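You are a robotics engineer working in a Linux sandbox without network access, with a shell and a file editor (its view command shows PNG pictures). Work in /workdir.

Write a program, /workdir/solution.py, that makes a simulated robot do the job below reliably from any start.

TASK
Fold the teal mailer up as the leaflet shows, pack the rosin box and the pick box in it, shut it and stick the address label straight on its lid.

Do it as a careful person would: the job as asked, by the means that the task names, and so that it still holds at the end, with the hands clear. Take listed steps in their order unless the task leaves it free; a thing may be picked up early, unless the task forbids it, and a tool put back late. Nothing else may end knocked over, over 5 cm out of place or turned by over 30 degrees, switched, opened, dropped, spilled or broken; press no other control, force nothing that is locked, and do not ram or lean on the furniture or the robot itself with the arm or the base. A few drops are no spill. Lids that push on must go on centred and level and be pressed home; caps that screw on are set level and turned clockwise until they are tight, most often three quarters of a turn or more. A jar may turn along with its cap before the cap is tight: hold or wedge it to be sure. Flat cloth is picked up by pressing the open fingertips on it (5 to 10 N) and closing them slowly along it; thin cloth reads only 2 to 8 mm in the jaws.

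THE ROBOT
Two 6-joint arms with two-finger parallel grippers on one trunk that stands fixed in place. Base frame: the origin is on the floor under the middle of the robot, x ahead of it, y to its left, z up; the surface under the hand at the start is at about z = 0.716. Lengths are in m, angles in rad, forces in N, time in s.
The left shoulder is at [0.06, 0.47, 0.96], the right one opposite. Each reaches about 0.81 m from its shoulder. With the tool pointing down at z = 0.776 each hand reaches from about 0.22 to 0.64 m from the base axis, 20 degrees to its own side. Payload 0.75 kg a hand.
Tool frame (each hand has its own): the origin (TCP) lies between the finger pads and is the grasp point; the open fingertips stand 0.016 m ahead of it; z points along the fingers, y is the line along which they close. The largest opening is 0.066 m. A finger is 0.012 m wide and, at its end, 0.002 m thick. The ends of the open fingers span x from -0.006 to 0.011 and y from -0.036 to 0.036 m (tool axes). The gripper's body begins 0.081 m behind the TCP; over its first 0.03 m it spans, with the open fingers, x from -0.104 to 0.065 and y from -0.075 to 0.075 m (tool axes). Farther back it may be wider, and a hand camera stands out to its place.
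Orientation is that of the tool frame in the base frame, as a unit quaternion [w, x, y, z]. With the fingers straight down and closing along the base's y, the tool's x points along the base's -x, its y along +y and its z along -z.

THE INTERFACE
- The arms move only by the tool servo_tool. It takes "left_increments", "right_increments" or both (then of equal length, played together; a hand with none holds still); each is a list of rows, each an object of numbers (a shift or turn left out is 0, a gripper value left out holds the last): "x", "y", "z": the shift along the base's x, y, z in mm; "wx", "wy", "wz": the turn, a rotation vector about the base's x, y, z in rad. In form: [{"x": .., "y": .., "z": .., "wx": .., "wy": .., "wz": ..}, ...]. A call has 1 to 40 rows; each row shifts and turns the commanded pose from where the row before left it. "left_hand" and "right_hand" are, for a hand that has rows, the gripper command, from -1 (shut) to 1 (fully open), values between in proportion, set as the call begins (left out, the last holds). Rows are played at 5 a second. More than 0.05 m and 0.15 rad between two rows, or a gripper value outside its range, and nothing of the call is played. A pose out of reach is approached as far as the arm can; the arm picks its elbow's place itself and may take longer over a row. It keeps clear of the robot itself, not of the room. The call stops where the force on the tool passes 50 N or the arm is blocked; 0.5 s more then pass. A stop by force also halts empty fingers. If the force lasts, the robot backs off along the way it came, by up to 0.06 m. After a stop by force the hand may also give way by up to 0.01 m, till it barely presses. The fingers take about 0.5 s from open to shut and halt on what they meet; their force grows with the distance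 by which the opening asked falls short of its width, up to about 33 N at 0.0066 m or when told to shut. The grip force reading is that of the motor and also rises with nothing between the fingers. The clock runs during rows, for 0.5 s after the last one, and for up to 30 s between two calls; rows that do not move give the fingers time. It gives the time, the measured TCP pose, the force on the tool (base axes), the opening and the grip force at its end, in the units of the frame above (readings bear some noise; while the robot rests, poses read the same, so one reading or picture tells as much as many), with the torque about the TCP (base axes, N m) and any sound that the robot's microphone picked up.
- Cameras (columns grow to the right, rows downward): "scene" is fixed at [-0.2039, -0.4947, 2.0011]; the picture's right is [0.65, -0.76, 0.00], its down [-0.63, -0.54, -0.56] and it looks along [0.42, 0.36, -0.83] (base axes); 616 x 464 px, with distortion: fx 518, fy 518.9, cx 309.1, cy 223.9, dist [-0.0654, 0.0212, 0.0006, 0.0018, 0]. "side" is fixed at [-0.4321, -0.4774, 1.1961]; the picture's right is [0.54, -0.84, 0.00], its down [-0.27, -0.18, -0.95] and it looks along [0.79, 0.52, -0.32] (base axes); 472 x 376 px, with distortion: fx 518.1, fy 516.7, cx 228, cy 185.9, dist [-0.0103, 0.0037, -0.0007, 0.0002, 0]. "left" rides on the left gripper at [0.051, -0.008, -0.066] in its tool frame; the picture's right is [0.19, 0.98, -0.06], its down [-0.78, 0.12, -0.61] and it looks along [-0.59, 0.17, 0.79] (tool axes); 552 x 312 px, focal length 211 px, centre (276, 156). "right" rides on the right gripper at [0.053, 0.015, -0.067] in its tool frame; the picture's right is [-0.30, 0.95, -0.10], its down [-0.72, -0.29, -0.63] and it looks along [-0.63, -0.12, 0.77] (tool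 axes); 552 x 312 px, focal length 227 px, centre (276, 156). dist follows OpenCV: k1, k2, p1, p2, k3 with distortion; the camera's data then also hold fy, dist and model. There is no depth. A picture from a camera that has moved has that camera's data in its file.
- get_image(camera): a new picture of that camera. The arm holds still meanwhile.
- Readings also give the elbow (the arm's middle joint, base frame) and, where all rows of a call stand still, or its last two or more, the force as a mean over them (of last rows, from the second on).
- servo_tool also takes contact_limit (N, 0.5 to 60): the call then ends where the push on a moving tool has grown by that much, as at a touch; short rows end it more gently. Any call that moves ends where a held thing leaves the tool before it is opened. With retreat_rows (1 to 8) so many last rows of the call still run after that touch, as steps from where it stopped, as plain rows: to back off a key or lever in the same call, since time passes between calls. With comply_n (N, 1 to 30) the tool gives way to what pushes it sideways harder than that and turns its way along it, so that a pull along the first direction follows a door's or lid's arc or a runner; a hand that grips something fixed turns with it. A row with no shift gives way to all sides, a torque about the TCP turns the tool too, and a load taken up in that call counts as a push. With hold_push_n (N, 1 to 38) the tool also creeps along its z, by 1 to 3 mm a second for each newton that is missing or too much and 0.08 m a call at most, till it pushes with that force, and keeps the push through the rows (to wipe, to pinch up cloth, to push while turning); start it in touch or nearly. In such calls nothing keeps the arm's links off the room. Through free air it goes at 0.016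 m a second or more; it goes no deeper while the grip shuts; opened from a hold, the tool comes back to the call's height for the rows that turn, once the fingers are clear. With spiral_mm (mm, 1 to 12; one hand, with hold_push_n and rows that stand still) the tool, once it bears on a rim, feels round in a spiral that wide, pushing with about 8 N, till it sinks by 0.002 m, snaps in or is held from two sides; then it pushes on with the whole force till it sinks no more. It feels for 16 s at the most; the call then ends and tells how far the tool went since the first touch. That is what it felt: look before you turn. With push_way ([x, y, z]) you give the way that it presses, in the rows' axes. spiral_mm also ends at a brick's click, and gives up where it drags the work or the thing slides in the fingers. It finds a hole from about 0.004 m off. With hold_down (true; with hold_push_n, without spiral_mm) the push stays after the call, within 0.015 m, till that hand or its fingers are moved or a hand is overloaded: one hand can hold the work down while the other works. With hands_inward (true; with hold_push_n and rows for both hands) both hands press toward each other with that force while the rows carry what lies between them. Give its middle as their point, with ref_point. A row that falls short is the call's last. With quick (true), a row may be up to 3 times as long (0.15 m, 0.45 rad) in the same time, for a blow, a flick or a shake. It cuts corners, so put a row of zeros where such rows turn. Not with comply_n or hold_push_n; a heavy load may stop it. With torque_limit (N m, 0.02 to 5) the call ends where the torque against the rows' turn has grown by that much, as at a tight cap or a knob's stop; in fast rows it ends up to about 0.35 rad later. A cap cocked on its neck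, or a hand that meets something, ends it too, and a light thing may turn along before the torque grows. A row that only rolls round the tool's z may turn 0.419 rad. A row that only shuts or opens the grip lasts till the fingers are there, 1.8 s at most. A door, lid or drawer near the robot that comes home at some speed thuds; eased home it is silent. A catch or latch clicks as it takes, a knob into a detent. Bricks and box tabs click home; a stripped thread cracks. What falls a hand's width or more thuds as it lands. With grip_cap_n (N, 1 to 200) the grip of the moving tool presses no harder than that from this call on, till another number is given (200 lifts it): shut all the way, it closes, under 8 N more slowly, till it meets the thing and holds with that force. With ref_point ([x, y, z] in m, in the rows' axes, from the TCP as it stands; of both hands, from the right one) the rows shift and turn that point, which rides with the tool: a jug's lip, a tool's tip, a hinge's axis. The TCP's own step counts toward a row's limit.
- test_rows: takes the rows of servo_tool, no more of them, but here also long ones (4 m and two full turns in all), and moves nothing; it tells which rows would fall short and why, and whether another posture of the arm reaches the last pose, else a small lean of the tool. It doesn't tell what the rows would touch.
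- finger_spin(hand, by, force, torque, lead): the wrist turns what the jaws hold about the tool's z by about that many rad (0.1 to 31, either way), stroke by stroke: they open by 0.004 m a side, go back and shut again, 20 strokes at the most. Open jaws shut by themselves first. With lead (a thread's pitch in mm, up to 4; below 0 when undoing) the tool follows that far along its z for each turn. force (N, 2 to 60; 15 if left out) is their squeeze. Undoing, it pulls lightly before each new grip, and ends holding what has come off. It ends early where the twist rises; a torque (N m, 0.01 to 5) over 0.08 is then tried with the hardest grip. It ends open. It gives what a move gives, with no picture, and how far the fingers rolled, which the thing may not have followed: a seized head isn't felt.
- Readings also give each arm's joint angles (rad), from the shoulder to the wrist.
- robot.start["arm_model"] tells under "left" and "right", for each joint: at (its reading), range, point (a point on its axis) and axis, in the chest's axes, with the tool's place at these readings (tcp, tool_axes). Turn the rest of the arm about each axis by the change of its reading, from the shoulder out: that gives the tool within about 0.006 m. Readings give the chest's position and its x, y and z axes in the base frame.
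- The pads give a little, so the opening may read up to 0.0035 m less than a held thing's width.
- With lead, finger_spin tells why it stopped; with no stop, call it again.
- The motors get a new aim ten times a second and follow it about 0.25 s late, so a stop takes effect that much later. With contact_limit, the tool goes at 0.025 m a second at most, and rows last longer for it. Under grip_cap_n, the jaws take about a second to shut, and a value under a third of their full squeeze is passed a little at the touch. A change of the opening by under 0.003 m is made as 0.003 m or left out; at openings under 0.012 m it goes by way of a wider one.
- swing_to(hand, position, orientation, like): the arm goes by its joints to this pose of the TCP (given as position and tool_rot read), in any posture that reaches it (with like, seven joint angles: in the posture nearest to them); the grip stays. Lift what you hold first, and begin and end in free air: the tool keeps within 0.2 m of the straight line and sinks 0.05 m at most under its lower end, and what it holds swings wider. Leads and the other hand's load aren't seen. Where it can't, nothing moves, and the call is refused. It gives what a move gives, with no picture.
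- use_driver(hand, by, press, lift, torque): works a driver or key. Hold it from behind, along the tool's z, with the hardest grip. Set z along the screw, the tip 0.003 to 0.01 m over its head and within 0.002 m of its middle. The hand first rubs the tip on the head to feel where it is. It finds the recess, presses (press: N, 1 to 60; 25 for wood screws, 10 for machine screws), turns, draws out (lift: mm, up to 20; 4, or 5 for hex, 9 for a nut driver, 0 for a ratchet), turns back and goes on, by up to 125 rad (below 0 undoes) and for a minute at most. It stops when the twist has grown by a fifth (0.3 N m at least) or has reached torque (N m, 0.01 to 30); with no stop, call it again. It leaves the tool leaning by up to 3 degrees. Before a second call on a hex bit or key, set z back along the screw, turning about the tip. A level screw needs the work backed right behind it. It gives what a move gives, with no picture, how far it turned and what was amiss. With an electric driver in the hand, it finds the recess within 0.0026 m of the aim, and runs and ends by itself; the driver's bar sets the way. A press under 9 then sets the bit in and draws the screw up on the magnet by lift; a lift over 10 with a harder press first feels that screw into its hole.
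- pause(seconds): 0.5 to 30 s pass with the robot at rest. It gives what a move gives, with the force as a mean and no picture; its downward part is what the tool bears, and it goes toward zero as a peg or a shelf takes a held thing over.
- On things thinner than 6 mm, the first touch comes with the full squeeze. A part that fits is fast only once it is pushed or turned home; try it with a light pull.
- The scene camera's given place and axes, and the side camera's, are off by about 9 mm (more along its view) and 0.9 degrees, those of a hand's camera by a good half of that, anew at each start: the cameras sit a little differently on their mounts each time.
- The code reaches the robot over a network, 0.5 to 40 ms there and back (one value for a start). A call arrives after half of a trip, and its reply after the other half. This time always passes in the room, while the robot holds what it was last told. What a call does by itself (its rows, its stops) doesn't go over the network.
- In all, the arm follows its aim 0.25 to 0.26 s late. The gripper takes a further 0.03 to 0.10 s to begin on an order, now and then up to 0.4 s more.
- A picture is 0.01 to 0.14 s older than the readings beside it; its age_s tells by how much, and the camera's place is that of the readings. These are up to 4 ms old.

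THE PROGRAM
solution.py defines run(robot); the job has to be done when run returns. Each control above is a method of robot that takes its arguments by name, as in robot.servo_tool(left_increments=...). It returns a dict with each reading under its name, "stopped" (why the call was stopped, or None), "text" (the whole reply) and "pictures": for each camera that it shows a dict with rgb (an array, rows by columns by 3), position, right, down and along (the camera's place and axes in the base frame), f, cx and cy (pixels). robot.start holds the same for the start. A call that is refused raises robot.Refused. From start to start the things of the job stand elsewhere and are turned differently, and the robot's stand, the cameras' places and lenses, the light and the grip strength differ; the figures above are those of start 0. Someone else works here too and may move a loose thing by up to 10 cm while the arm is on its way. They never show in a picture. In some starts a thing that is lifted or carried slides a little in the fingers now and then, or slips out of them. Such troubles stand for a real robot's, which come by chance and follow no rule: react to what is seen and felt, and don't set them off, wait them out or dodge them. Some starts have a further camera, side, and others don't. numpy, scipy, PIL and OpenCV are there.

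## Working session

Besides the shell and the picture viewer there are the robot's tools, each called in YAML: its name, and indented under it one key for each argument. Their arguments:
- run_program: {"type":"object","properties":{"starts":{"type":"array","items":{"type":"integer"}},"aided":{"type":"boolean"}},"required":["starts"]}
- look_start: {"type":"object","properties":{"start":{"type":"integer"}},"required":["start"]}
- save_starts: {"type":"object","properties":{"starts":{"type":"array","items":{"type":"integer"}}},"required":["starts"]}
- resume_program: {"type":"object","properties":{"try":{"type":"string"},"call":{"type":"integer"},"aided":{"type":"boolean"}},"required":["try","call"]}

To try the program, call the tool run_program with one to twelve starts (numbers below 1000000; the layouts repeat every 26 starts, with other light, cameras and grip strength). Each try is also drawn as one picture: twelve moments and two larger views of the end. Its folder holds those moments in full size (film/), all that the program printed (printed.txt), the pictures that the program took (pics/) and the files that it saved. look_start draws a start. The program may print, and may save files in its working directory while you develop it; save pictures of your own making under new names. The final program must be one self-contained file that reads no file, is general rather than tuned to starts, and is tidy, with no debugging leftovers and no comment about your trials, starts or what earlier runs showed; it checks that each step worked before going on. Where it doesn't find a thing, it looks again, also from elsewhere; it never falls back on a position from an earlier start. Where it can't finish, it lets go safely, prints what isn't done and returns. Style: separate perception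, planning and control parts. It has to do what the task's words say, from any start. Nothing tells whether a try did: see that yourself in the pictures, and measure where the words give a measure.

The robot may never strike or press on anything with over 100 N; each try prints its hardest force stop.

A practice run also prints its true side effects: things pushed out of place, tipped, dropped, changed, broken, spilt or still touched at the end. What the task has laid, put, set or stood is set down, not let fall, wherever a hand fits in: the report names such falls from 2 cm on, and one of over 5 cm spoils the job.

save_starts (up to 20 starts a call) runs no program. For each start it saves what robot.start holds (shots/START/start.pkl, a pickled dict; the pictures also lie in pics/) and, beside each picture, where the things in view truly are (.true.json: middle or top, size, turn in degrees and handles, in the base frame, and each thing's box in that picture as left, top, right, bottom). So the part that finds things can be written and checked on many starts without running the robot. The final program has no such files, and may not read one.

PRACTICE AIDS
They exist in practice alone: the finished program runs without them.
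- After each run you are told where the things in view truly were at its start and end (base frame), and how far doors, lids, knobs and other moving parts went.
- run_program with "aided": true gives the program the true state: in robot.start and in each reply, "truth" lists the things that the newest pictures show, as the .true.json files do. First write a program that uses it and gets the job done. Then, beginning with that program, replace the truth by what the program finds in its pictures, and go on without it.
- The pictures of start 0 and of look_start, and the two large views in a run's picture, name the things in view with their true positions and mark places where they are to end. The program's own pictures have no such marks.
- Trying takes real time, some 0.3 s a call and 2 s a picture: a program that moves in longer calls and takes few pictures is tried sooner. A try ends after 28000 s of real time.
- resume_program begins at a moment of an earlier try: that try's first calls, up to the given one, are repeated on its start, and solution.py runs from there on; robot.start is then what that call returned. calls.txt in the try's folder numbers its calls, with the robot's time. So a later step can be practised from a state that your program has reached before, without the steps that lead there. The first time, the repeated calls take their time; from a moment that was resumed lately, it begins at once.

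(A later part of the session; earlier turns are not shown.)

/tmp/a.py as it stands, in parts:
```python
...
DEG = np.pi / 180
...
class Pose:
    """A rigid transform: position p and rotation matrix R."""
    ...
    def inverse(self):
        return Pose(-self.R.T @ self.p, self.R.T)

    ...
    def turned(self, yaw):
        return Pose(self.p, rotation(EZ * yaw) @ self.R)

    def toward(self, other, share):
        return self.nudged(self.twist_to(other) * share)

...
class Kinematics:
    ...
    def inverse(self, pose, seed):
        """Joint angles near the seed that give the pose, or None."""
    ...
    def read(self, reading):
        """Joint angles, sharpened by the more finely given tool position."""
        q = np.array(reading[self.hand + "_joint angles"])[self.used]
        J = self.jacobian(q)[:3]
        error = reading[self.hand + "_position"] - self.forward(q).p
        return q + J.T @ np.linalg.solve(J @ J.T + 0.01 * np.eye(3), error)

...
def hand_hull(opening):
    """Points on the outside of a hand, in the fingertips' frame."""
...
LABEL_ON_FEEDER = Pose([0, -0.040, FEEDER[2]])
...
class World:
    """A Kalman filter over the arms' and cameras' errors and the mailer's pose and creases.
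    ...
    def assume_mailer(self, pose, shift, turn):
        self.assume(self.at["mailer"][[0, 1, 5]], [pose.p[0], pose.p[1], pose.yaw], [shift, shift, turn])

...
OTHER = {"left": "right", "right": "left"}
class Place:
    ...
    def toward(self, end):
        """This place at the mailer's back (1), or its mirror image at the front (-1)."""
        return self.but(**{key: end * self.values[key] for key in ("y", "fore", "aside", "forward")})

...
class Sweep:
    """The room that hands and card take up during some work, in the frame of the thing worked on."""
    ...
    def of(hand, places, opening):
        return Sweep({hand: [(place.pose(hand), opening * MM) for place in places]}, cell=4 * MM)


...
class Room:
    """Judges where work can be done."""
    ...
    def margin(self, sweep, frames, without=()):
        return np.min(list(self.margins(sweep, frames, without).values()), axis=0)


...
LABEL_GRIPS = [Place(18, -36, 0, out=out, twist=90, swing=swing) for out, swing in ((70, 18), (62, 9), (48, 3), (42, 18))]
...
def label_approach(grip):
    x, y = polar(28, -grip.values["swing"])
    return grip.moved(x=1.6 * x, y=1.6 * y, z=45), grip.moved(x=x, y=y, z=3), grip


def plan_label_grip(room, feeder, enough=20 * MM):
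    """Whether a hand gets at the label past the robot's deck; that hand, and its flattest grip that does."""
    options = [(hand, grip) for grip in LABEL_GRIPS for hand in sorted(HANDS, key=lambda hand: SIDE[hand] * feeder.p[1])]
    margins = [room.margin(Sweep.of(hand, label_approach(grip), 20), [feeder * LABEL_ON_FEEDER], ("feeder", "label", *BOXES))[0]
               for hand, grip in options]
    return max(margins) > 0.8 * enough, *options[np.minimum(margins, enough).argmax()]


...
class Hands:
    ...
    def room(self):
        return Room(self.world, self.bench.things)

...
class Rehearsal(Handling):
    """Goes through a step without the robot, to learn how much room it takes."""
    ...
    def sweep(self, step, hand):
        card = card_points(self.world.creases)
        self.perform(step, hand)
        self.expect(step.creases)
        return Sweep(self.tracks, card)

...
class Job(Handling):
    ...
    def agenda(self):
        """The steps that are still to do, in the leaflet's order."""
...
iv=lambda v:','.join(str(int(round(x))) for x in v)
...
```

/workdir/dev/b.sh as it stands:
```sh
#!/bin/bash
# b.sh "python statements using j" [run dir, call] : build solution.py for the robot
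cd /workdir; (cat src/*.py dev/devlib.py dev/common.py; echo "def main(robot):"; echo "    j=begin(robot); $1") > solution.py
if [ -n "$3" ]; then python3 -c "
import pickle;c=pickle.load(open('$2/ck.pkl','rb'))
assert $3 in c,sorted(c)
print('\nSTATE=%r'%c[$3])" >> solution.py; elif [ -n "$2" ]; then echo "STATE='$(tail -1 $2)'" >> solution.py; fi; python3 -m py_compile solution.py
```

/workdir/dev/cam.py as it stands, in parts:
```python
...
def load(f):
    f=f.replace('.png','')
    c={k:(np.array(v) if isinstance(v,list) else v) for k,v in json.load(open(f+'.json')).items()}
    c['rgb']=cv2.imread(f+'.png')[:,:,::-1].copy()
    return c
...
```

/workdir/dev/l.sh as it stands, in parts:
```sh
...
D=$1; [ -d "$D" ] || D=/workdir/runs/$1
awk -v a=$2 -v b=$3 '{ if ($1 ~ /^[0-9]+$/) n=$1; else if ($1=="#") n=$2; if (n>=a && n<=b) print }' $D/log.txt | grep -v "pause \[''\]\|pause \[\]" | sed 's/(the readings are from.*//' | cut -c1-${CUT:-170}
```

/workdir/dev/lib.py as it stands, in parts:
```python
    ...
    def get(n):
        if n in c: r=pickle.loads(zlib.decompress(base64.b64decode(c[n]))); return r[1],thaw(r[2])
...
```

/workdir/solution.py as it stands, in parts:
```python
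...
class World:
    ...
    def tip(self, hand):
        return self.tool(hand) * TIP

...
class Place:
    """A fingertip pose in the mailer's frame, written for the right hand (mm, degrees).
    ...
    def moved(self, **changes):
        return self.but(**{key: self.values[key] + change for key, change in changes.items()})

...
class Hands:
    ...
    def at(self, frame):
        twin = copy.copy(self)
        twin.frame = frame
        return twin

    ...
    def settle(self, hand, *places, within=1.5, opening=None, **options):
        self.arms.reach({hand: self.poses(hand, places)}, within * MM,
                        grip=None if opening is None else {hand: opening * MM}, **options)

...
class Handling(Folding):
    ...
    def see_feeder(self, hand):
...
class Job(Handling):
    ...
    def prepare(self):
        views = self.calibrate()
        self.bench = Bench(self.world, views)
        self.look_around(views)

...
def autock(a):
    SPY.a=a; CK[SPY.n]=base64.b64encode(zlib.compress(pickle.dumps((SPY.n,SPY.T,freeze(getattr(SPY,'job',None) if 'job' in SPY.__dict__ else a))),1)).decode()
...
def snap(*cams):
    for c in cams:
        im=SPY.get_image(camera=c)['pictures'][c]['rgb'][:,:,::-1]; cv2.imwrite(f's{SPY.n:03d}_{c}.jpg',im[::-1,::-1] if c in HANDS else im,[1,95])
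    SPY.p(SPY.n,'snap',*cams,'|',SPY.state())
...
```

```bash
cd /workdir && cat dev/lib.py | head -40; cat > dev/hh.py <<'E'
# clearance between the two hands through all steps (rehearsal)
exec(open('dev/lib.py').read())
from scipy.spatial import ConvexHull
import sys
def parts(opening):
    h=hand_hull(opening); n=len(h)//2; a,b=h[:n],h[n:]
    return [a[:8],b[:8],np.vstack([a[8:20],b[8:20]]),np.vstack([a[20:22],b[20:22],[[.02,s*.022,z] for s in(-1,1) for z in(-.084,-.103)]]),
            np.vstack([a[22:28],b[22:28],[[-.02,s*.025,z] for s in(-1,1) for z in(-.109,-.15)]]),np.vstack([a[28:],b[28:]])]
def dense(P):
    o=[P]
    for i in range(len(P)):
        for j in range(i): o.append(P[i]+np.linspace(0,1,int(np.linalg.norm(P[i]-P[j])/.007)+2)[:,None]*(P[j]-P[i]))
    o=np.vstack(o); return o[np.unique(np.round(o/.005),axis=0,return_index=True)[1]]
D={}
def body(o):
    k=round(o*200)
    if k not in D: D[k]=np.vstack([dense(p) for p in parts(k/200)])
    return D[k]
class R2(Rehearsal):
    def go(self,hand,*places,opening=None,**_):
        n=len(self.tracks[hand]); Rehearsal.go(self,hand,*places,opening=opening)
        tr=self.tracks[hand]; op,oo=self.tracks[OTHER[hand]][-1]; tree=cKDTree(op(body(oo))); best=(9,)
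        for (a,_),(b,o) in zip(tr[n-1:],tr[n:]):
            for s in np.linspace(0,1,int(np.linalg.norm(a.p-b.p)/.01)+2):
                p=a.toward(b,s); d=tree.query(p(body(o)),distance_upper_bound=.06)[0]
                if d.min()<best[0]: best=(d.min(),iv(p.p*1e3),iv(body(o)[d.argmin()]*1e3),iv(op.p*1e3))
        if best[0]<.03:
            f=traceback.extract_stack()[-2]; print(f'   {best[0]*1e3:.0f} mm',hand,'at',best[1],'part',best[2],'other at',best[3],f.name,f.lineno)
    fly=settle=go
import pickle,traceback
st=pickle.load(open('shots/0/start.pkl','rb')); w=World(st); w.assume_mailer(Pose([.37,0,.72]).turned(-np.pi/2),.001,.001)
j=Job.__new__(Job); j.bench=None; j.done=0
for s in j.agenda():
    for h in s.hands[::-1]:
        print(s.words,h); r=R2(w); r.sweep(s,h)
    w=r.world
E
python3 dev/hh.py
```

```text
import glob,pickle,sys,json,os
src=''.join(open(f).read() for f in sorted(glob.glob('/workdir/src/*.py')))+open('/workdir/dev/devlib.py').read()
exec(compile(src,'all','exec'),globals())
def load_pics(d):
    P=pickle.load(open(f'/workdir/{d}/pics.pkl' if d[0]!='/' else d+'/pics.pkl','rb'))
    for p in P:
        if p['data']['rgb'].ndim<3: p['data']['rgb']=cv2.imdecode(p['data']['rgb'],1)
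        p['world']=thaw(pickle.loads(p['world']))
    return P
def load_ck(d,n=None):
    c=pickle.load(open(f'/workdir/{d}/ck.pkl','rb')); n,T,o=pickle.loads(zlib.decompress(base64.b64decode(c[max(c) if n is None else n]))); return T,thaw(o)
def views_of(d):
    P=load_pics(d); T,j=load_ck(d); W=j.world; out=[]
    for p in P:
        v=View(p['camera'],p['data']); w=p['world']; s=W.state.copy()
        for h in HANDS: s[W.at[h,'drift']]=0
        w.state=s; w.place(v); v.n=p['n']; out.append(v)
    return out,W,T
S12=(0,2,3,5,6,7,13,15,16,19,23,25)

def allck(d):
    c=pickle.load(open(f'{d}/ck.pkl','rb'))
    def get(n):
        if n in c: r=pickle.loads(zlib.decompress(base64.b64decode(c[n]))); return r[1],thaw(r[2])
    return get,sorted(c)
raise the back wall right
   21 mm right at 100,77,13 part -117,6,-150 other at -40,-15,5 pinch 1518
   15 mm right at 100,79,37 part -117,15,-142 other at -40,-15,5 pinch 1520
   15 mm right at 100,79,74 part -117,25,-109 other at -40,-15,5 raise_back_wall 1538
raise the back wall left
   21 mm left at -100,77,13 part -117,-6,-150 other at 40,-15,5 pinch 1518
   15 mm left at -100,79,37 part -117,-15,-142 other at 40,-15,5 pinch 1520
   15 mm left at -100,79,74 part -117,-25,-109 other at 40,-15,5 raise_back_wall 1538
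raise the front wall right
   1 mm left at -2,15,51 part -101,-25,-120 other at 99,-79,74 hold 1482
   1 mm left at 0,15,10 part -117,-25,-123 other at 99,-79,74 hold 1484
   2 mm left at 0,15,5 part -117,-25,-123 other at 99,-79,74 hold 1487
   2 mm left at 0,15,5 part -117,-25,-123 other at 99,-79,74 hold 1487
   2 mm right at 99,-79,74 part -101,-25,-120 other at 0,15,5 raise_front_wall 1568
   26 mm right at 55,-26,57 part -72,-25,-109 other at 0,15,5 raise_front_wall 1571
   26 mm right at 55,-26,57 part -72,-25,-109 other at 0,15,5 raise_front_wall 1573
raise the front wall left
   1 mm right at 2,15,51 part -101,25,-120 other at -99,-79,74 hold 1482
   1 mm right at 0,15,10 part -117,25,-123 other at -99,-79,74 hold 1484
   2 mm right at 0,15,5 part -117,25,-123 other at -99,-79,74 hold 1487
   2 mm right at 0,15,5 part -117,25,-123 other at -99,-79,74 hold 1487
   2 mm left at -99,-79,74 part -101,25,-120 other at 0,15,5 raise_front_wall 1568
   26 mm left at -55,-26,57 part -72,25,-109 other at 0,15,5 raise_front_wall 1571
   26 mm left at -55,-26,57 part -72,25,-109 other at 0,15,5 raise_front_wall 1573
fold the back wall right
fold the back wall left
fold the front wall right
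fold the front wall left
fold the left ears in left
fold the right ears in right
roll the left side wall in left
roll the right side wall in right
pack the pick box right
pack the pick box left
pack the rosin box right
pack the rosin box left
fold the tuck flap right
fold the tuck flap left
fold the lid's right wing right
fold the lid's left wing left
shut the lid right
   26 mm right at 0,-12,102 part -117,-6,-109 other at -87,-4,69 shut_lid 1766
   26 mm right at 0,-17,94 part -117,-25,-109 other at -87,-4,69 shut_lid 1768
   26 mm right at 0,-17,94 part -117,-25,-109 other at -87,-4,69 shut_lid 1768
   29 mm right at 0,-35,82 part -117,-25,-123 other at -87,-4,69 shut_lid 1772
   29 mm right at 0,-35,82 part -117,-25,-123 other at -87,-4,69 shut_lid 1773
   26 mm right at 0,-37,99 part -117,-25,-109 other at -87,-4,69 shut_lid 1776
shut the lid left
   26 mm left at 0,-12,102 part -117,6,-109 other at 87,-4,69 shut_lid 1766
   26 mm left at 0,-17,94 part -117,25,-109 other at 87,-4,69 shut_lid 1768
   26 mm left at 0,-17,94 part -117,25,-109 other at 87,-4,69 shut_lid 1768
   29 mm left at 0,-35,82 part -117,25,-123 other at 87,-4,69 shut_lid 1772
   29 mm left at 0,-35,82 part -117,25,-123 other at 87,-4,69 shut_lid 1773
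   26 mm left at 0,-37,99 part -117,25,-109 other at 87,-4,69 shut_lid 1776
find the label right
lay the label on the lid right
   22 mm right at 31,-28,138 part -7,60,-60 other at -57,1,108 line_up_label 1929
   19 mm left at 3,8,77 part -12,-30,-20 other at 36,-35,68 lay_label 1953
   18 mm left at 3,8,64 part -15,-34,-29 other at 36,-35,68 lay_label 1954
press the label down left
```

```bash
cd /workdir && sed -i "s/ | sed 's\/(the readings are from.\*\/\/'/ | sed 's\/(the readings are from.*\/\/; s\/head pan, tilt: \\\\[[^]]*\\\\]\/\/'/" dev/l.sh && cat dev/l.sh; CUT=230 dev/l.sh 097_start32 140 166; sed -n 155,162p runs/097_start32/calls.txt | cut -c1-600
```

```text
#!/bin/bash
# l.sh dir first last : log lines of these calls
D=$1; [ -d "$D" ] || D=/workdir/runs/$1
awk -v a=$2 -v b=$3 '{ if ($1 ~ /^[0-9]+$/) n=$1; else if ($1=="#") n=$2; if (n>=a && n<=b) print }' $D/log.txt | grep -v "pause \[''\]\|pause \[\]" | sed 's/(the readings are from.*//; s/head pan, tilt: \[[^]]*\]//' | cut -c1-${CUT:-170}
140 L -173,33,123 | back=43 LBE=19
141 L -224,-73,150 w66.1 | lid=-1 RW=-1
142 R 45,-15,105 |
143 R 225,-73,150 w66.1 |
  see 1075/1304 1071/1301 1074/1303 1080/1306 err 1,0/0.3
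  plan R325,-60/-66 L310,-120/-74 L385,-40/-82 L R355,0/-90 L R L L L R L L R R L
# 147 drag 309,-96/-83
148 L -197,-28,10 e-2,-3,-2 w0.0 |
149 R 196,-26,13 w0.0 |
150 L -233,-13,1 e-4,-1,0 R 162,3,2 F9,-8,16 | M302,-105,719/-84
151 L -210,-26,130 R 209,-24,131 | M302,-104,719/-84
152 L -225,-73,151 w65.7 |
153 R 225,-72,150 w65.7 |
  see 1021/1307 1096/1315 err 1,-1/-0.4
# 157 drag 325,-60/-66
158 L -197,-28,10 e-2,-3,-2 w0.0 | LW=-1
159 R 197,-27,11 e2,-2,-1 w0.0 |
160 L -193,-24,8 e27,35,6 R 196,-27,2 e46,-91,1 F2,-4,17 | left hand out of reach, approached as far as the arm can: row 2 (row 2: the arm would meet the robot's body; short by 0.025 m and 
TROUBLE 160 a move was cut short < drag make_room
# 160 recover
161 L -197,-30,91 e-1,-3,-2 w22.0 |
162 L -404,33,258 e-1,-3,-2 w65.7 | back=40
163 R 197,-26,78 e4,-5,-9 w22.0 | M302,-100,719/-85
164 R 197,-27,251 e4,-5,-9 w66.1 |
  see 1125/1379 1127/1378 err 1,-1/0.1
155 293.2 s get_image
156 293.3 s get_image
157 293.3 s get_image
158 302.1 s servo_tool
159 306.4 s servo_tool
160 307.5 s servo_tool
161 310.2 s servo_tool
162 315.2 s servo_tool
```

```bash
cd /workdir && grep -n "find_label\|nudge_feeder\|lay_label" runs/097_start54/log.txt | head; a=$(grep "^# .* find_label" runs/097_start54/log.txt | head -1 | cut -d' ' -f2); CUT=230 dev/l.sh 097_start54 $a $((a+22))
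```

```text
545:# 590 find_label right
550:# 594 nudge_feeder right
555:TROUBLE 598 a move was cut short < nudge_feeder find_label
577:# 628 find_label right
582:# 632 nudge_feeder right
587:TROUBLE 636 a move was cut short < nudge_feeder find_label
609:# 666 find_label right
614:# 670 nudge_feeder right
619:TROUBLE 674 a move was cut short < nudge_feeder find_label
641:# 704 find_label right
# 590 find_label right
591 R 387,-180,147 | 
593 R 441,-176,137 | 
  note feeder 0.92 234,-379/-89 err 0,3,-1/-1
  note feeder 0.92 234,-379/-88 err 0,3,1/-0
# 594 nudge_feeder right
595 R 446,-203,120 w0.0 | 
596 R 445,-203,82 | 
597 R 449,-202,60 e-8,-57,0 |  stopped in row 8 (right hand): the force on the tool passed its limit at 63 N 
598 L -228,-70,146 | 
TROUBLE 598 a move was cut short < nudge_feeder find_label
# 598 recover
599 L -243,-83,226 | 
600 L -282,-102,257 e0,-1,-3 | 
601 R 449,-183,141 e1,0,-2 w22.1 | 
602 R 318,-104,259 w66.0 | 
  see 833/1129 824/1039 824/1039 err -3,0/0.4 front+8
  WRONG front 97 is 89
# 606 look_around
607 L -182,-61,211 | 
609 L -331,-61,210 | 
611 L -481,-80,210 | 
```

View /workdir/runs/097_start54/film.png

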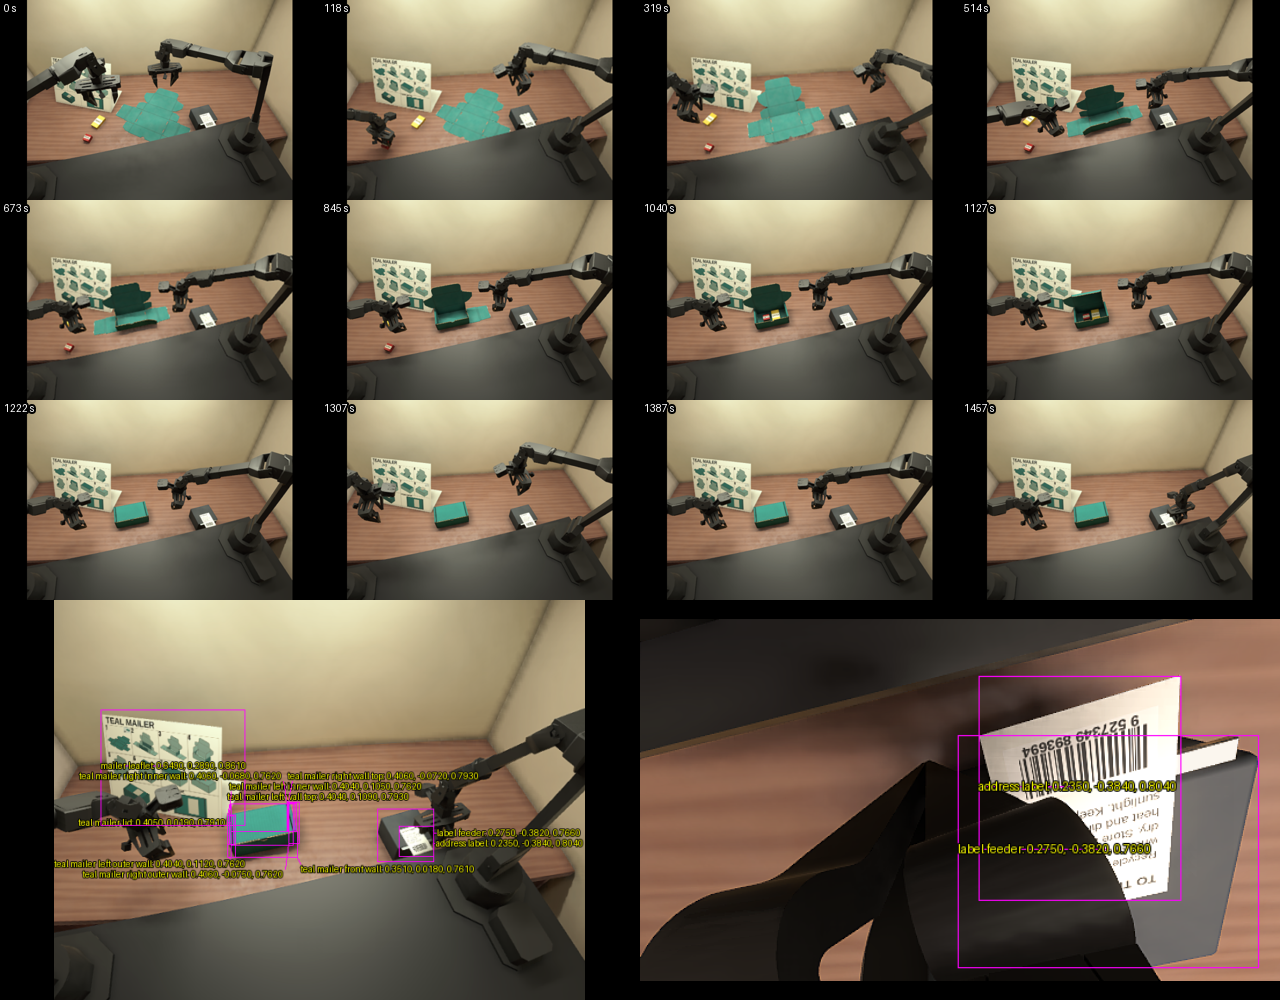

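```bash
cd /workdir && grep -l nudge_feeder runs/*/log.txt; for d in $(grep -l nudge_feeder runs/*/log.txt); do echo "== $d"; grep -A6 "^# .* nudge_feeder" $d | sed 's/(the readings are from.*//; s/head pan, tilt: \[[^]]*\]//' | cut -c1-150 | grep -v "^TROUBLE\|recover\|^--" | head -24; done 2>&1 | tail -90
```

```text
runs/077_start28/log.txt
runs/086_start26/log.txt
runs/089_start44/log.txt
runs/097_start52/log.txt
runs/097_start54/log.txt
== runs/077_start28/log.txt
# 689 nudge_feeder right
690 R 455,-201,121 w0.0 |
691 R 456,-201,84 e1,0,2 |
692 R 455,-201,81 |
693 R 468,-153,61 e4,-11,1 F4,-18,13 | A265,-387,804/-75
694 R 469,-152,121 |
695 R 404,-139,151 e2,-1,2 w66.1 |
== runs/086_start26/log.txt
# 577 nudge_feeder right
578 R 481,-152,120 w0.0 |
579 R 480,-152,81 |
580 R 505,-107,59 e0,-8,0 F-2,-13,11 | A320,-430,791/-85
581 R 506,-108,118 |
582 R 444,-80,147 w66.1 |
584 R 498,-70,137 |
== runs/089_start44/log.txt
# 518 nudge_feeder right
519 R 403,-157,119 w0.0 |
520 R 403,-157,80 |
521 R 410,-104,58 e3,-7,0 | A305,-325,786/-66
522 R 413,-106,119 |
523 R 344,-98,147 w65.7 |
525 R 393,-73,137 |
== runs/097_start52/log.txt
# 533 nudge_feeder right
534 R 455,-174,119 w0.0 |
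535 R 456,-172,82 |
536 R 483,-127,61 e-1,-5,1 F-1,-11,11 | A321,-430,791/-85
537 R 484,-131,120 |
538 R 424,-98,149 w65.9 |
540 R 477,-93,139 e-3,0,0 |
== runs/097_start54/log.txt
# 594 nudge_feeder right
595 R 446,-203,120 w0.0 | 
596 R 445,-203,82 | 
597 R 449,-202,60 e-8,-57,0 |  stopped in row 8 (right hand): the force on the tool passed its limit at 63 N 
598 L -228,-70,146 | 
# 632 nudge_feeder right
633 R 446,-203,119 w0.0 | 
634 R 446,-204,81 | 
635 R 452,-201,60 e-5,-55,1 F1,-4,16 | A234,-383,804/-87  stopped in row 8 (right hand): the force on the tool passed its limit at 65 N 
636 L -225,-74,148 | 
# 670 nudge_feeder right
671 R 448,-202,119 w0.0 | 
672 R 447,-202,81 | 
673 R 451,-201,60 e-7,-57,1 |  stopped in row 9 (right hand): the force on the tool passed its limit at 62 N 
674 L -226,-74,147 | 
# 708 nudge_feeder right
709 R 448,-202,120 w0.0 | 
710 R 446,-203,82 | 
711 R 453,-200,60 e-5,-55,1 F0,-3,15 | A235,-384,804/-86  stopped in row 9 (right hand): the force on the tool passed its limit at 63 N 
712 L -226,-74,148 | 
# 746 nudge_feeder right
747 R 450,-200,119 w0.0 | 
748 R 449,-201,81 | 
749 R 451,-199,59 e-7,-56,0 |  stopped in row 6 (right hand): the force on the tool passed its limit at 50 N 
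```

```bash
cd /workdir && a=$(grep "^# .* find_label" runs/097_start101/log.txt | head -1 | cut -d' ' -f2); CUT=230 dev/l.sh 097_start101 $a $((a+75)) | grep -v WRONG; grep "TROUBLE" runs/097_start101/log.txt
```

```text
# 816 find_label right
817 R 288,-134,147 |
819 R 324,-131,146 |
  note feeder 0.93 237,-254/-120 err 3,5,1/-1
  note feeder 0.91 238,-254/-118 err 4,5,1/0
821 R 224,-72,150 |
  see 644/798 626/774 err 1,3/-0.1 lid+4
# 825 lay_label left
826 L 207,-139,95 e-37,11,-23 w61.1 | stopped in row 18 (left hand): the force on the tool passed its limit at 52 N 
827 R 244,-61,143 F26,4,-3 w64.4 |
TROUBLE 827 a move was cut short < see_feeder take_label
829 L 221,-140,99 e-11,1,-11 F-21,-7,-8 w62.5 |
  note feeder 0.88 236,-256/-118 err 2,3,1/0
  note feeder 0.53 236,-256/-122 err 2,3,2/-3
831 L 224,-138,91 e-22,14,-27 w61.8 | stopped in row 3 (left hand): the force on the tool passed its limit at 50 N 
832 R 245,-57,144 F27,8,-3 w63.6 |
TROUBLE 832 a move was cut short < see_feeder take_label
834 L 224,-139,88 e-10,4,-22 w63.6 |
  note feeder 0.93 236,-256/-122 err 2,3,1/-2
  note feeder 0.75 236,-256/-120 err 2,3,1/-1
836 L 209,-131,86 e-16,13,-31 F-40,-4,-16 w20.4 |
837 L 209,-131,75 e-33,16,-1 | stopped in row 3 (left hand): the force on the tool passed its limit at 51 N 
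838 R 238,-64,144 F19,2,-1 w64.8 |
TROUBLE 838 a move was cut short < take_label lay_label
# 838 recover
839 L 159,-123,147 e-2,0,6 w42.2 |
840 L -260,-96,265 e-3,-1,5 w65.9 |
841 R 239,-85,228 e-2,-1,-1 w65.9 |
842 R 341,-63,259 e-1,-1,-1 |
  see 725/887 725/886 725/886 err 1,3/-0.1 lid+7
# 846 look_around
847 L -159,-47,210 |
849 L -307,-57,210 e2,0,0 |
851 L -458,-86,209 |
853 L -257,-93,261 |
854 R 240,-27,209 |
856 R 391,-18,210 |
858 R 540,-31,209 |
860 R 341,-62,260 |
  note feeder 1.04 235,-252/-120 err 1,7,1/-1
863 L -224,-72,150 |
864 R 225,-72,150 |
  see 644/793 619/772 err 1,3/-0.1 lid+9
# 868 lay_label left
869 L 211,-140,99 e-31,11,-18 w61.1 | stopped in row 18 (left hand): the force on the tool passed its limit at 52 N 
870 R 249,-67,138 F25,3,-2 w64.4 |
TROUBLE 870 a move was cut short < see_feeder take_label
872 L 219,-141,98 e-11,0,-12 F-16,-4,-13 w62.5 |
  note feeder 0.86 237,-258/-120 err 3,1,1/-1
  note feeder 0.39 236,-253/-120 err 2,6,3/-1
874 L 224,-140,88 e-24,9,-29 w65.9 | stopped in row 4 (left hand): the force on the tool passed its limit at 50 N 
875 R 250,-64,138 F28,6,-4 |
TROUBLE 875 a move was cut short < see_feeder take_label
877 L 225,-139,84 e-10,1,-26 w63.6 |
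  note feeder 0.89 237,-258/-120 err 3,1,1/-1
  note feeder 0.55 237,-259/-120 err 3,0,1/-1
879 L 214,-128,85 e-14,16,-32 F-29,-1,-11 w20.4 |
880 L 216,-128,76 e-28,19,1 | stopped in row 3 (left hand): the force on the tool passed its limit at 51 N 
881 R 242,-68,139 F20,3,-3 w64.8 |
TROUBLE 881 a move was cut short < take_label lay_label
# 881 recover
882 L 164,-116,148 e-2,0,4 w42.5 |
883 L -259,-94,262 e-2,0,2 w65.9 |
884 R 243,-89,221 e-2,0,-2 w65.9 |
885 R 340,-62,259 e-2,0,-1 |
  see 745/912 745/906 745/906 err 1,3/-0.2 lid+11
# 889 look_around
890 L -159,-47,211 |
TROUBLE 827 a move was cut short < see_feeder take_label
TROUBLE 832 a move was cut short < see_feeder take_label
TROUBLE 838 a move was cut short < take_label lay_label
TROUBLE 870 a move was cut short < see_feeder take_label
TROUBLE 875 a move was cut short < see_feeder take_label
TROUBLE 881 a move was cut short < take_label lay_label
TROUBLE 913 a move was cut short < see_feeder take_label
TROUBLE 917 a move was cut short < see_feeder take_label
TROUBLE 922 a move was cut short < take_label lay_label
TROUBLE 925 a move was cut short < back_off recover
TROUBLE 954 a move was cut short < see_feeder take_label
TROUBLE 959 a move was cut short < see_feeder take_label
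TROUBLE 964 a move was cut short < take_label lay_label
TROUBLE 996 a move was cut short < see_feeder take_label
TROUBLE 1001 a move was cut short < see_feeder take_label
TROUBLE 1004 the label is not where it was < see_feeder take_label
```

```bash
cd /workdir && sed -n 1,123p src/b_models.py; sed -n 185,206p src/b_models.py; ls shots | tr '\n' ' '; cat dev/x.sh; cat dev/xlib.py | head -40
```

```text
# ======================================================================================
# Models: the arm, the fingers and the mailer's die cut
# ======================================================================================

TIP = Pose([2.8 * MM, 0, 16 * MM])      # middle of the fingertips in the tool frame
FULL_OPENING = 66 * MM


def read_tool(reading, hand):
    w, *v = reading[hand + "_tool_rot"]
    return Pose(reading[hand + "_position"], rotation(2 * np.arctan2(np.linalg.norm(v), w) * unit(v)))


class Kinematics:
    """One arm's nominal kinematics, from the model that the robot gives."""

    def __init__(self, start, hand):
        model = start["arm_model"][hand]
        chest = Pose(start["chest position"], np.array(start["chest axes"]).T)
        self.hand = hand
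        self.used = [i for i, axis in enumerate(model["axis"]) if any(axis)]
        self.rest = np.array(model["at"])[self.used]
        self.limits = np.array(model["range"])[self.used]
        self.points = chest(np.array(model["point"])[self.used])
        self.axes = unit(np.array(model["axis"])[self.used] @ chest.R.T)
        u, _, vt = np.linalg.svd(np.array(model["tool_axes"]).T)
        self.tool = chest * Pose(model["tcp"], u @ vt)

    def chain(self, q):
        """The tool's pose, and a point on and the direction of each joint's axis."""
        R, shift = np.eye(3), np.zeros(3)
        points, axes = np.empty((6, 3)), np.empty((6, 3))
        for i in range(6):
            points[i], axes[i] = R @ self.points[i] + shift, R @ self.axes[i]
            R = R @ rotation(self.axes[i] * (q[i] - self.rest[i]))
            shift = points[i] - R @ self.points[i]
        return Pose(shift, R) * self.tool, points, axes

    def forward(self, q):
        return self.chain(q)[0]

    def jacobian(self, q, at=None):
        tool, points, axes = self.chain(q)
        return np.vstack([cross(axes, (tool.p if at is None else at) - points).T, axes.T])

    def inverse(self, pose, seed):
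        """Joint angles near the seed that give the pose, or None."""
        q = np.array(seed, float)
        for _ in range(40):
            tool, points, axes = self.chain(q)
            error = tool.twist_to(pose)
            if np.abs(error).max() < 2e-5:
                return q
            J = np.vstack([cross(axes, tool.p - points).T, axes.T])
            step = np.linalg.solve(J.T @ J + 1e-6 * np.eye(6), J.T @ error)
            q += step * min(1, 0.4 / np.abs(step).max())
            q[2] = max(q[2], 0.23)
        return None

    def posture(self, pose, seed):
        """Joint angles for a pose that may be far from the seed, with the wrist bent its usual way."""
        start = self.forward(seed)
        q = self.inverse(start.nudged(start.twist_to(pose) / 2), seed)
        q = self.inverse(pose, seed if q is None else q)
        if q is None:
            return None
        return wrap(q if q[4] > 0 else q * [1, 1, 1, 1, -1, 1] + [0, 0, 0, np.pi, 0, np.pi])

    def slack(self, q):
        """How far the joints are from the nearest limit."""
        return min(np.min(q - self.limits[:, 0]), np.min(self.limits[:, 1] - q))

    def ease(self, positions, turns):
        """For many tool poses at once: how far the joints stay from their limits and from straight."""
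        shoulder, elbow, wrist = self.points[[1, 2, 4]]
        upper, fore = np.linalg.norm(elbow - shoulder), np.linalg.norm(wrist - elbow)
        span = positions + turns @ self.tool.inverse()(wrist) - shoulder
        bend = np.arccos(np.clip((np.sum(span ** 2, axis=-1) - upper ** 2 - fore ** 2) / (2 * upper * fore), -1, 1))
        slope = angle_between(span, EZ) - np.arctan2(fore * np.sin(bend), upper + fore * np.cos(bend))
        outward = unit(span * [1, 1, 0])
        forearm = outward * np.sin(slope + bend)[..., None] + EZ * np.cos(slope + bend)[..., None]
        hinge, flexion = cross(forearm, turns[..., 2]), angle_between(forearm, turns[..., 2])
        most = self.limits[:, 1]
        return np.min([bend - 0.25, 2 * (most[1] - self.rest[1] + angle_between(elbow - shoulder, EZ) - slope),
                       most[3] - angle_between(hinge, cross(EZ, outward)), most[4] - flexion, flexion - 0.12,
                       most[5] - angle_between(hinge, turns[..., 1])], axis=0)

    def read(self, reading):
        """Joint angles, sharpened by the more finely given tool position."""
        q = np.array(reading[self.hand + "_joint angles"])[self.used]
        J = self.jacobian(q)[:3]
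        error = reading[self.hand + "_position"] - self.forward(q).p
        return q + J.T @ np.linalg.solve(J @ J.T + 0.01 * np.eye(3), error)

    def gravity(self, q):
        """Rough torque of the arm's own weight on each joint."""
        tool, points, axes = self.chain(q)
        forearm = points[4] - points[2]
        lumps = ((0.80, points[1] + 0.7 * (points[2] - points[1]), 2),
                 (0.32, points[2] + 0.35 * forearm, 3), (0.41, points[2] + 0.83 * forearm, 4),
                 (0.12, tool([0, 0, -0.155]), 5), (0.60, tool([-0.02, 0, -0.095]), 6))
        torque = np.zeros(6)
        for mass, at, joints in lumps:
            lever = at - points[:joints]
            torque[:joints] += 9.81 * mass * (lever[:, 0] * axes[:joints, 1] - lever[:, 1] * axes[:joints, 0])
        return torque


def finger_outline(opening):
    """Points, tangents and outward directions of the fingers' edges, in the tool frame."""
    rows = []
    for side in (1, -1):
        y = opening / 2 - 0.18 * MM
        for back in np.arange(3, 36, 2) * MM:
            z = 16 * MM - back
            rows.append(([-2.17 * MM - 0.343 * back, side * (y + 0.089 * back), z],
                         [-0.343, side * 0.089, -1], [-1, 0, 0]))
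            rows.append(([7.8 * MM + 0.202 * back, side * (y + 0.88 * MM + 0.429 * back), z],
                         [0.202, side * 0.429, -1], [1, side, 0.3]))
        rows += [([x, side * y, 16 * MM], [1, 0, 0], [0, 0, 1]) for x in np.linspace(0, 5.8, 6) * MM]
    return tuple(np.array(column, float) for column in zip(*rows))


BOX_BAND = 0.38  # the share of a box's length that the white band across its middle takes up
LABEL = (0.060, 0.085)
FEEDER = (0.120, 0.118, 0.075)
LABEL_ON_FEEDER = Pose([0, -0.040, FEEDER[2]])
STAND = (0.420, 0.193, 0.265)
STAND_SLANT = 28 * DEG
DECK = (0.352, 1.3, 0.830)  # the block that bears the arms, around the base frame's origin


def rectangle(size, grown=0.0):
    return np.array([[1, 1, 0], [-1, 1, 0], [-1, -1, 0], [1, -1, 0]]) * (np.r_[size[:2], 0] / 2 + grown)


def panel_poses(floor, angles):
    """Where each panel's flat coordinates go for these crease angles."""
    poses = {"floor": floor}
    for name in CREASES:
        panel = PANELS[name]
        poses[name] = poses[panel.parent] * Pose.about(panel.pivot, panel.axis, angles.get(name, 0.0))
    return poses


0 1 10 1006 11 12 13 14 15 16 17 18 19 2 20 21 22 23 24 25 26 27 28 29 3 30 31 32 4 5 5023 6 7 8 9 #!/bin/bash
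# x.sh run call : experiment X(j) of /tmp/x.py from a checkpoint
cd /workdir; dev/b.sh "X(j)" runs/$1 $2; cat /tmp/x.py >> solution.py
import numpy as np, json, pickle
from scipy.spatial.transform import Rotation as Rot
def q2R(q): return Rot.from_quat([q[1],q[2],q[3],q[0]]).as_matrix()
DOWN=np.diag([-1.,1,-1])
def Rz(a): return Rot.from_euler('z',a,degrees=True).as_matrix()
def Ry(a): return Rot.from_euler('y',a,degrees=True).as_matrix()
def Rx(a): return Rot.from_euler('x',a,degrees=True).as_matrix()
def rv(R): return Rot.from_matrix(R).as_rotvec()
class X:
    def __init__(s,robot):
        s.robot=robot; s.r=robot.start; s.log=[]; s.T={}; s.f=open('log.txt','w'); s.n=0
        s.cmd={h:(np.array(s.r[h+'_position']),q2R(s.r[h+'_tool_rot'])) for h in('left','right')}
        s.truth(s.r); s.log.append(dict(kind='start',r={k:v for k,v in s.r.items() if k!='pictures'}))
    def p(s,*a): print(*a,file=s.f,flush=True)
    def truth(s,r):
        t=r.get('truth',[]); t=t.get('things',[]) if isinstance(t,dict) else t
        for x in t: s.T[x['name']]=x
        return t
    def rows(s,h,pts,v=0.03,wv=0.12):
        out=[]
        for p,R in pts:
            p0,R0=s.cmd[h]; d=np.array(p)-p0; w=rv(R@R0.T)
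            n=int(max(np.linalg.norm(d)/v,np.linalg.norm(w)/wv))+1
            out+=[dict(zip(['x','y','z','wx','wy','wz'],map(float,list(d*1000/n)+list(w/n))))]*n
            s.cmd[h]=(np.array(p,float),R)
        return out
    def path(s,h,pts,v=0.03,wv=0.12,**kw):
        rows=s.rows(h,pts,v,wv)
        for i in range(0,len(rows),40):
            r=s.robot.servo_tool(**{h+'_increments':rows[i:i+40]},**kw); s.r=r; s.n+=1
            if r['stopped']: break
        p,R=s.cmd[h]
        s.p(s.n,h,(p*1000).round(1),'err',((r[h+'_position']-p)*1000).round(1),np.degrees(rv(q2R(r[h+'_tool_rot'])@R.T)).round(1),r['stopped'] or '','F',r[h+'_contact_force'],'w',r[h+'_width'],r['t'],[l for l in r['text'].split('\n') if not l.startswith(('left_','right_','t:','chest')) and 'allow' not in l] or '')
        s.log.append(dict(kind='move',h=h,cmd=dict(s.cmd),r=r)); s.truth(r)
        return r
    def go(s,h,p,R,**kw): return s.path(h,[(p,R)],**kw)
    def pic(s,c):
        r=s.robot.get_image(camera=c); t=s.truth(r); s.n+=1
        s.log.append(dict(kind='pic',cam=c,pic=r['pictures'][c],truth=t,r=s.r,n=s.n))
        s.p(s.n,'pic',c,{x['name'][12:]:x['now'] for x in t if abs(x.get('now',0))>0.5},[(x['centre'],x['yaw'],x['tilt']) for x in t if x['name']=='teal mailer'])
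```

```bash
cd /workdir && cat > dev/lg.py <<'E'
exec(open('dev/lib.py').read())
def layout(n):
    st=pickle.load(open(f'shots/{n}/start.pkl','rb')); T={}
    for f in glob.glob(f'shots/{n}/pics/*.true.json'):
        t=json.load(open(f)); t=t['things'] if isinstance(t,dict) else t
        for x in t: T[x['name']]=x
    return st,T
def feeder_of(T):
    l=T.get('address label'); 
    if l: return Pose(l['centre']).turned(l['yaw']*DEG)*LABEL_ON_FEEDER.inverse()
if __name__=='__main__':
  for n in range(26):
    st,T=layout(n); f=feeder_of(T)
    if not f: print(n,'?'); continue
    w=World(st); room=Room(w,{'feeder':f}); o=[]
    for h in ('right','left'):
        o.append(h[0]+' '+iv([1e3*room.margin(Sweep.of(h,label_approach(g),20),[f*LABEL_ON_FEEDER],('feeder','label'))[0] for g in LABEL_GRIPS]))
    ok,h,g=plan_label_grip(room,f)
    print(n,iv((f*LABEL_ON_FEEDER).p*1e3),round(f.yaw/DEG),*o,ok,h,g.values['out'])
E
python3 dev/lg.py
```

```text
0 288,-418,791 -102 r -36,-18,-3,-21 l -59,-50,-37,-33 False right 48
1 325,-386,798 -107 r -14,0,18,3 l -57,-48,-36,-31 True right 48
2 234,-382,804 -88 r -54,-36,-23,-46 l -56,-47,-34,-29 False right 48
3 272,-466,798 -111 r -60,-42,-24,-42 l -55,-47,-35,-31 False right 48
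4 354,-413,796 -59 r 53,56,70,90 l -54,-47,-36,-31 True right 70
5 248,-436,788 -95 r -48,-31,-21,-43 l -59,-51,-38,-34 False right 48
6 273,-479,793 -59 r 33,46,55,32 l -66,-51,-42,-47 True right 70
7 373,-358,796 -94 r 47,69,81,61 l -58,-49,-36,-32 True right 70
8 306,-379,795 -82 r 11,32,41,23 l -58,-49,-36,-32 True right 62
9 334,-361,805 -89 r 23,43,58,42 l -56,-47,-34,-29 True right 70
10 336,-336,798 -102 r -5,16,35,21 l -59,-49,-36,-31 True right 48
11 317,-439,798 -86 r 12,32,45,28 l -55,-47,-35,-31 True right 62
12 381,-346,789 -74 r 79,81,93,77 l -60,-51,-38,-34 True right 70
13 462,-254,801 -101 r 93,85,64,39 l -58,-49,-35,-30 True right 70
14 277,-346,792 -104 r -51,-33,-17,-34 l -61,-52,-38,-33 False right 48
15 465,-295,794 -60 r 62,60,69,96 l -58,-50,-37,-32 True right 70
16 385,-311,793 -92 r 64,85,77,55 l -61,-51,-37,-33 True right 70
17 337,-305,804 -101 r -11,20,39,25 l -26,-48,-34,-29 True right 48
18 269,-323,786 -83 r -26,-8,2,-7 l -64,-54,-40,-35 False right 48
19 271,-239,796 -125 r -66,-56,-31,-19 l 21,7,-37,18 True left 70
20 252,-345,788 -70 r -12,3,11,6 l -71,-53,-39,-34 False right 48
21 353,-300,797 -114 r -37,-1,34,16 l -60,-50,-36,-32 True right 48
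22 350,-343,787 -78 r 65,84,90,70 l -62,-53,-39,-34 True right 70
23 234,-259,801 -119 r -69,-54,-40,-25 l -10,5,-1,19 True left 42
24 341,-385,802 -74 r 68,75,88,73 l -55,-47,-34,-30 True right 70
25 436,-295,790 -82 r 91,94,90,66 l -61,-52,-38,-33 True right 70
```

```bash
cd /workdir && cat > /tmp/x.py <<'E'
def X(j):
    j.prepare(); hand='right'
    j.see_feeder(hand); SPY.p('#',SPY.n,'ready'); autock(j.arms)
    touch, feeder = Place(48, -74, 61, fore=-10, twist=90), j.bench.things["feeder"]
    F=j.at(feeder)
    F.fly(hand, touch.moved(z=60), opening=0); F.settle(hand, touch.moved(z=22)); F.go(hand,touch)
    for k in range(1,9):
        F.go(hand,touch.moved(y=5*k),speed=.04)
        t=feeder.inverse()*j.world.tip(hand); SPY.p('   in feeder',iv(t.p*1e3),'F',iv(feeder.R.T@j.arms.reading[hand+'_contact_force']),'lean',iv(t.R[:,2]*57.3),j.world.joints[hand].round(3))
        if k in(1,3,5): snap('right','scene')
E
dev/b.sh "X(j)"; cat /tmp/x.py >> solution.py
```

```text
(no output)
```

run_program:
  starts: [54]
  aided: true

```text
start 54: the program ran to its end; ended at 114 s after 72 calls; force stops 1, the hardest at 56 N; side effects: kit label feed is still touched; picture: runs/098_start54/film.png
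truly, at the start (base frame, m): teal mailer middle [0.346, -0.091, 0.73], turned -128.0 degrees; rosin box middle [0.319, 0.278, 0.74], turned -120.0 degrees; teal mailer inside top [0.349, -0.093, 0.732], turned -128.0 degrees; pick box middle [0.414, 0.218, 0.738], turned -131.0 degrees; address label middle [0.234, -0.382, 0.804], turned -88.0 degrees; teal mailer back wall middle [0.414, -0.144, 0.73], turned to -0.0 degrees (shut 90.0, open 0.0); teal mailer right back ear middle [0.342, -0.232, 0.73], turned to 0.0 degrees (shut 90.0, open 0.0); teal mailer lid middle [0.48, -0.195, 0.73], turned to -0.0 degrees (shut 90.0, open 0.0); teal mailer right outer wall middle [0.269, -0.19, 0.73], turned to -0.0 degrees (shut 90.0, open 0.0); teal mailer right lid wing middle [0.415, -0.278, 0.73], turned to 0.0 degrees (shut 90.0, open 0.0); teal mailer right wall top middle [0.248, -0.217, 0.73], turned to 0.0 degrees (shut 90.0, open 0.0); teal mailer left back ear middle [0.482, -0.053, 0.73], turned to 0.0 degrees (shut 90.0, open 0.0); teal mailer front wall middle [0.279, -0.039, 0.73], turned to 0.0 degrees (shut 90.0, open 0.0); teal mailer right inner wall middle [0.227, -0.244, 0.73], turned to 0.0 degrees (shut 90.0, open 0.0); teal mailer right front ear middle [0.21, -0.129, 0.73], turned to -0.0 degrees (shut 90.0, open 0.0); teal mailer left lid wing middle [0.544, -0.112, 0.73], turned to 0.0 degrees (shut 90.0, open 0.0)
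truly, at the end (base frame, m): teal mailer middle [0.346, -0.091, 0.73], turned -128.0 degrees; rosin box middle [0.319, 0.278, 0.74], turned -120.0 degrees; teal mailer inside top [0.349, -0.093, 0.732], turned -128.0 degrees; pick box middle [0.414, 0.218, 0.738], turned -131.0 degrees; address label middle [0.234, -0.382, 0.804], turned -88.0 degrees; label feeder middle [0.274, -0.38, 0.766], turned -88.0 degrees; teal mailer right inner wall middle [0.227, -0.244, 0.73], turned to 0.0 degrees (shut 90.0, open 0.0); teal mailer right wall top middle [0.248, -0.217, 0.73], turned to 0.0 degrees (shut 90.0, open 0.0); teal mailer right back ear middle [0.342, -0.232, 0.73], turned to 0.0 degrees (shut 90.0, open 0.0); teal mailer right outer wall middle [0.269, -0.19, 0.73], turned to -0.0 degrees (shut 90.0, open 0.0); teal mailer right lid wing middle [0.415, -0.278, 0.73], turned to 0.0 degrees (shut 90.0, open 0.0); teal mailer right front ear middle [0.21, -0.129, 0.73], turned to -0.0 degrees (shut 90.0, open 0.0); teal mailer back wall middle [0.414, -0.144, 0.73], turned to -0.0 degrees (shut 90.0, open 0.0); teal mailer lid middle [0.48, -0.195, 0.73], turned to -0.0 degrees (shut 90.0, open 0.0); teal mailer left front ear middle [0.35, 0.05, 0.73], turned to -0.0 degrees (shut 90.0, open 0.0); teal mailer tuck flap middle [0.543, -0.244, 0.73], turned to -0.0 degrees (shut 90.0, open 0.0)
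truly, parts that move: teal mailer back wall turns from 90 (shut) to 0 (open) degrees: -0 at the start, -0 to -0 on the way, -0 at the end; teal mailer right back ear turns from 90 (shut) to 0 (open) degrees: 0 at the start, 0 to 0 on the way, 0 at the end; teal mailer lid turns from 90 (shut) to 0 (open) degrees: -0 at the start, -0 to -0 on the way, -0 at the end; teal mailer right outer wall turns from 90 (shut) to 0 (open) degrees: -0 at the start, -0 to -0 on the way, -0 at the end; teal mailer right lid wing turns from 90 (shut) to 0 (open) degrees: 0 at the start, 0 to 0 on the way, 0 at the end; teal mailer right wall top turns from 90 (shut) to 0 (open) degrees: 0 at the start, 0 to 0 on the way, 0 at the end; teal mailer left back ear turns from 90 (shut) to 0 (open) degrees: 0 at the start, 0 to 0 on the way, 0 at the end; teal mailer front wall turns from 90 (shut) to 0 (open) degrees: 0 at the start, 0 to 0 on the way, 0 at the end
```

```bash
cd /workdir && d=$(ls runs | tail -1); echo $d; CUT=200 dev/l.sh $d 58 200; ls runs/$d
```

```text
098_start54
58 R 315,108,148 | 
  note feeder 0.94 236,-382/-90 err 2,0,-1/-2
  note feeder 0.93 236,-382/-88 err 2,0,-2/-0
# 59 ready
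60 R 357,98,118 w0.0 | 
61 R 357,98,81 | 
62 R 356,97,59 | 
63 R 357,98,57 e4,-4,-1 | 
   in feeder 49,-74,60 F 0,-8,2 lean 0,-11,-56 [ 0.245 -0.038  2.679 -0.02   0.695  0.168]
65 snap right scene |  M346,-91,730/-128 R319,278,740/-120 P414,218,738/-131 A234,-382,804/-88
66 R 358,98,58 e7,-7,-1 F10,-10,9 | 
   in feeder 49,-74,60 F 1,-14,9 lean 0,-12,-56 [ 0.244 -0.027  2.668 -0.022  0.71   0.168]
67 R 358,98,58 e11,-11,-1 F16,-20,26 | 
   in feeder 49,-74,60 F 0,-25,26 lean 0,-12,-56 [ 0.241 -0.016  2.658 -0.023  0.724  0.157]
69 snap right scene |  M346,-91,730/-128 R319,278,740/-120 P414,218,738/-131 A234,-382,804/-88
70 R 358,98,58 e14,-14,-1 F23,-24,35 | 
   in feeder 49,-74,60 F 2,-33,35 lean 0,-13,-56 [ 0.238 -0.005  2.647 -0.021  0.74   0.148]
71 R 359,99,59 e18,-18,0 |  stopped in row 6 (right hand): the force on the tool passed its limit at 56 N 
72 L -277,-277,259 | 
TROUBLE 72 a move was cut short < X main
EXC Trouble('a move was cut short') X>go>_move>move
   F.go(hand,touch.moved(y=5*k),speed=.04)
calls.txt
ck.pkl
film
film.png
log.txt
pics
pics.pkl
printed.txt
s064_right.jpg
s065_scene.jpg
s068_right.jpg
s069_scene.jpg
solution.py
```

```bash
cd /workdir && python3 -c "
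import cv2,numpy as np,glob
a=cv2.imread('runs/098_start54/s068_right.jpg'); b=cv2.imread('runs/098_start54/s069_scene.jpg')[180:336,340:496]; b=cv2.resize(b,None,fx=4,fy=4,interpolation=cv2.INTER_CUBIC)
fs=sorted(glob.glob('runs/098_start54/pics/*right.png')); print(fs[-4:])
c=cv2.imread(fs[-3])[::-1,::-1]
cv2.imwrite('v/a.png',np.hstack([np.vstack([a,c]),b]))"
```

```text
['runs/098_start54/pics/069_right.png', 'runs/098_start54/pics/071_right.png', 'runs/098_start54/pics/077_right.png', 'runs/098_start54/pics/081_right.png']
```

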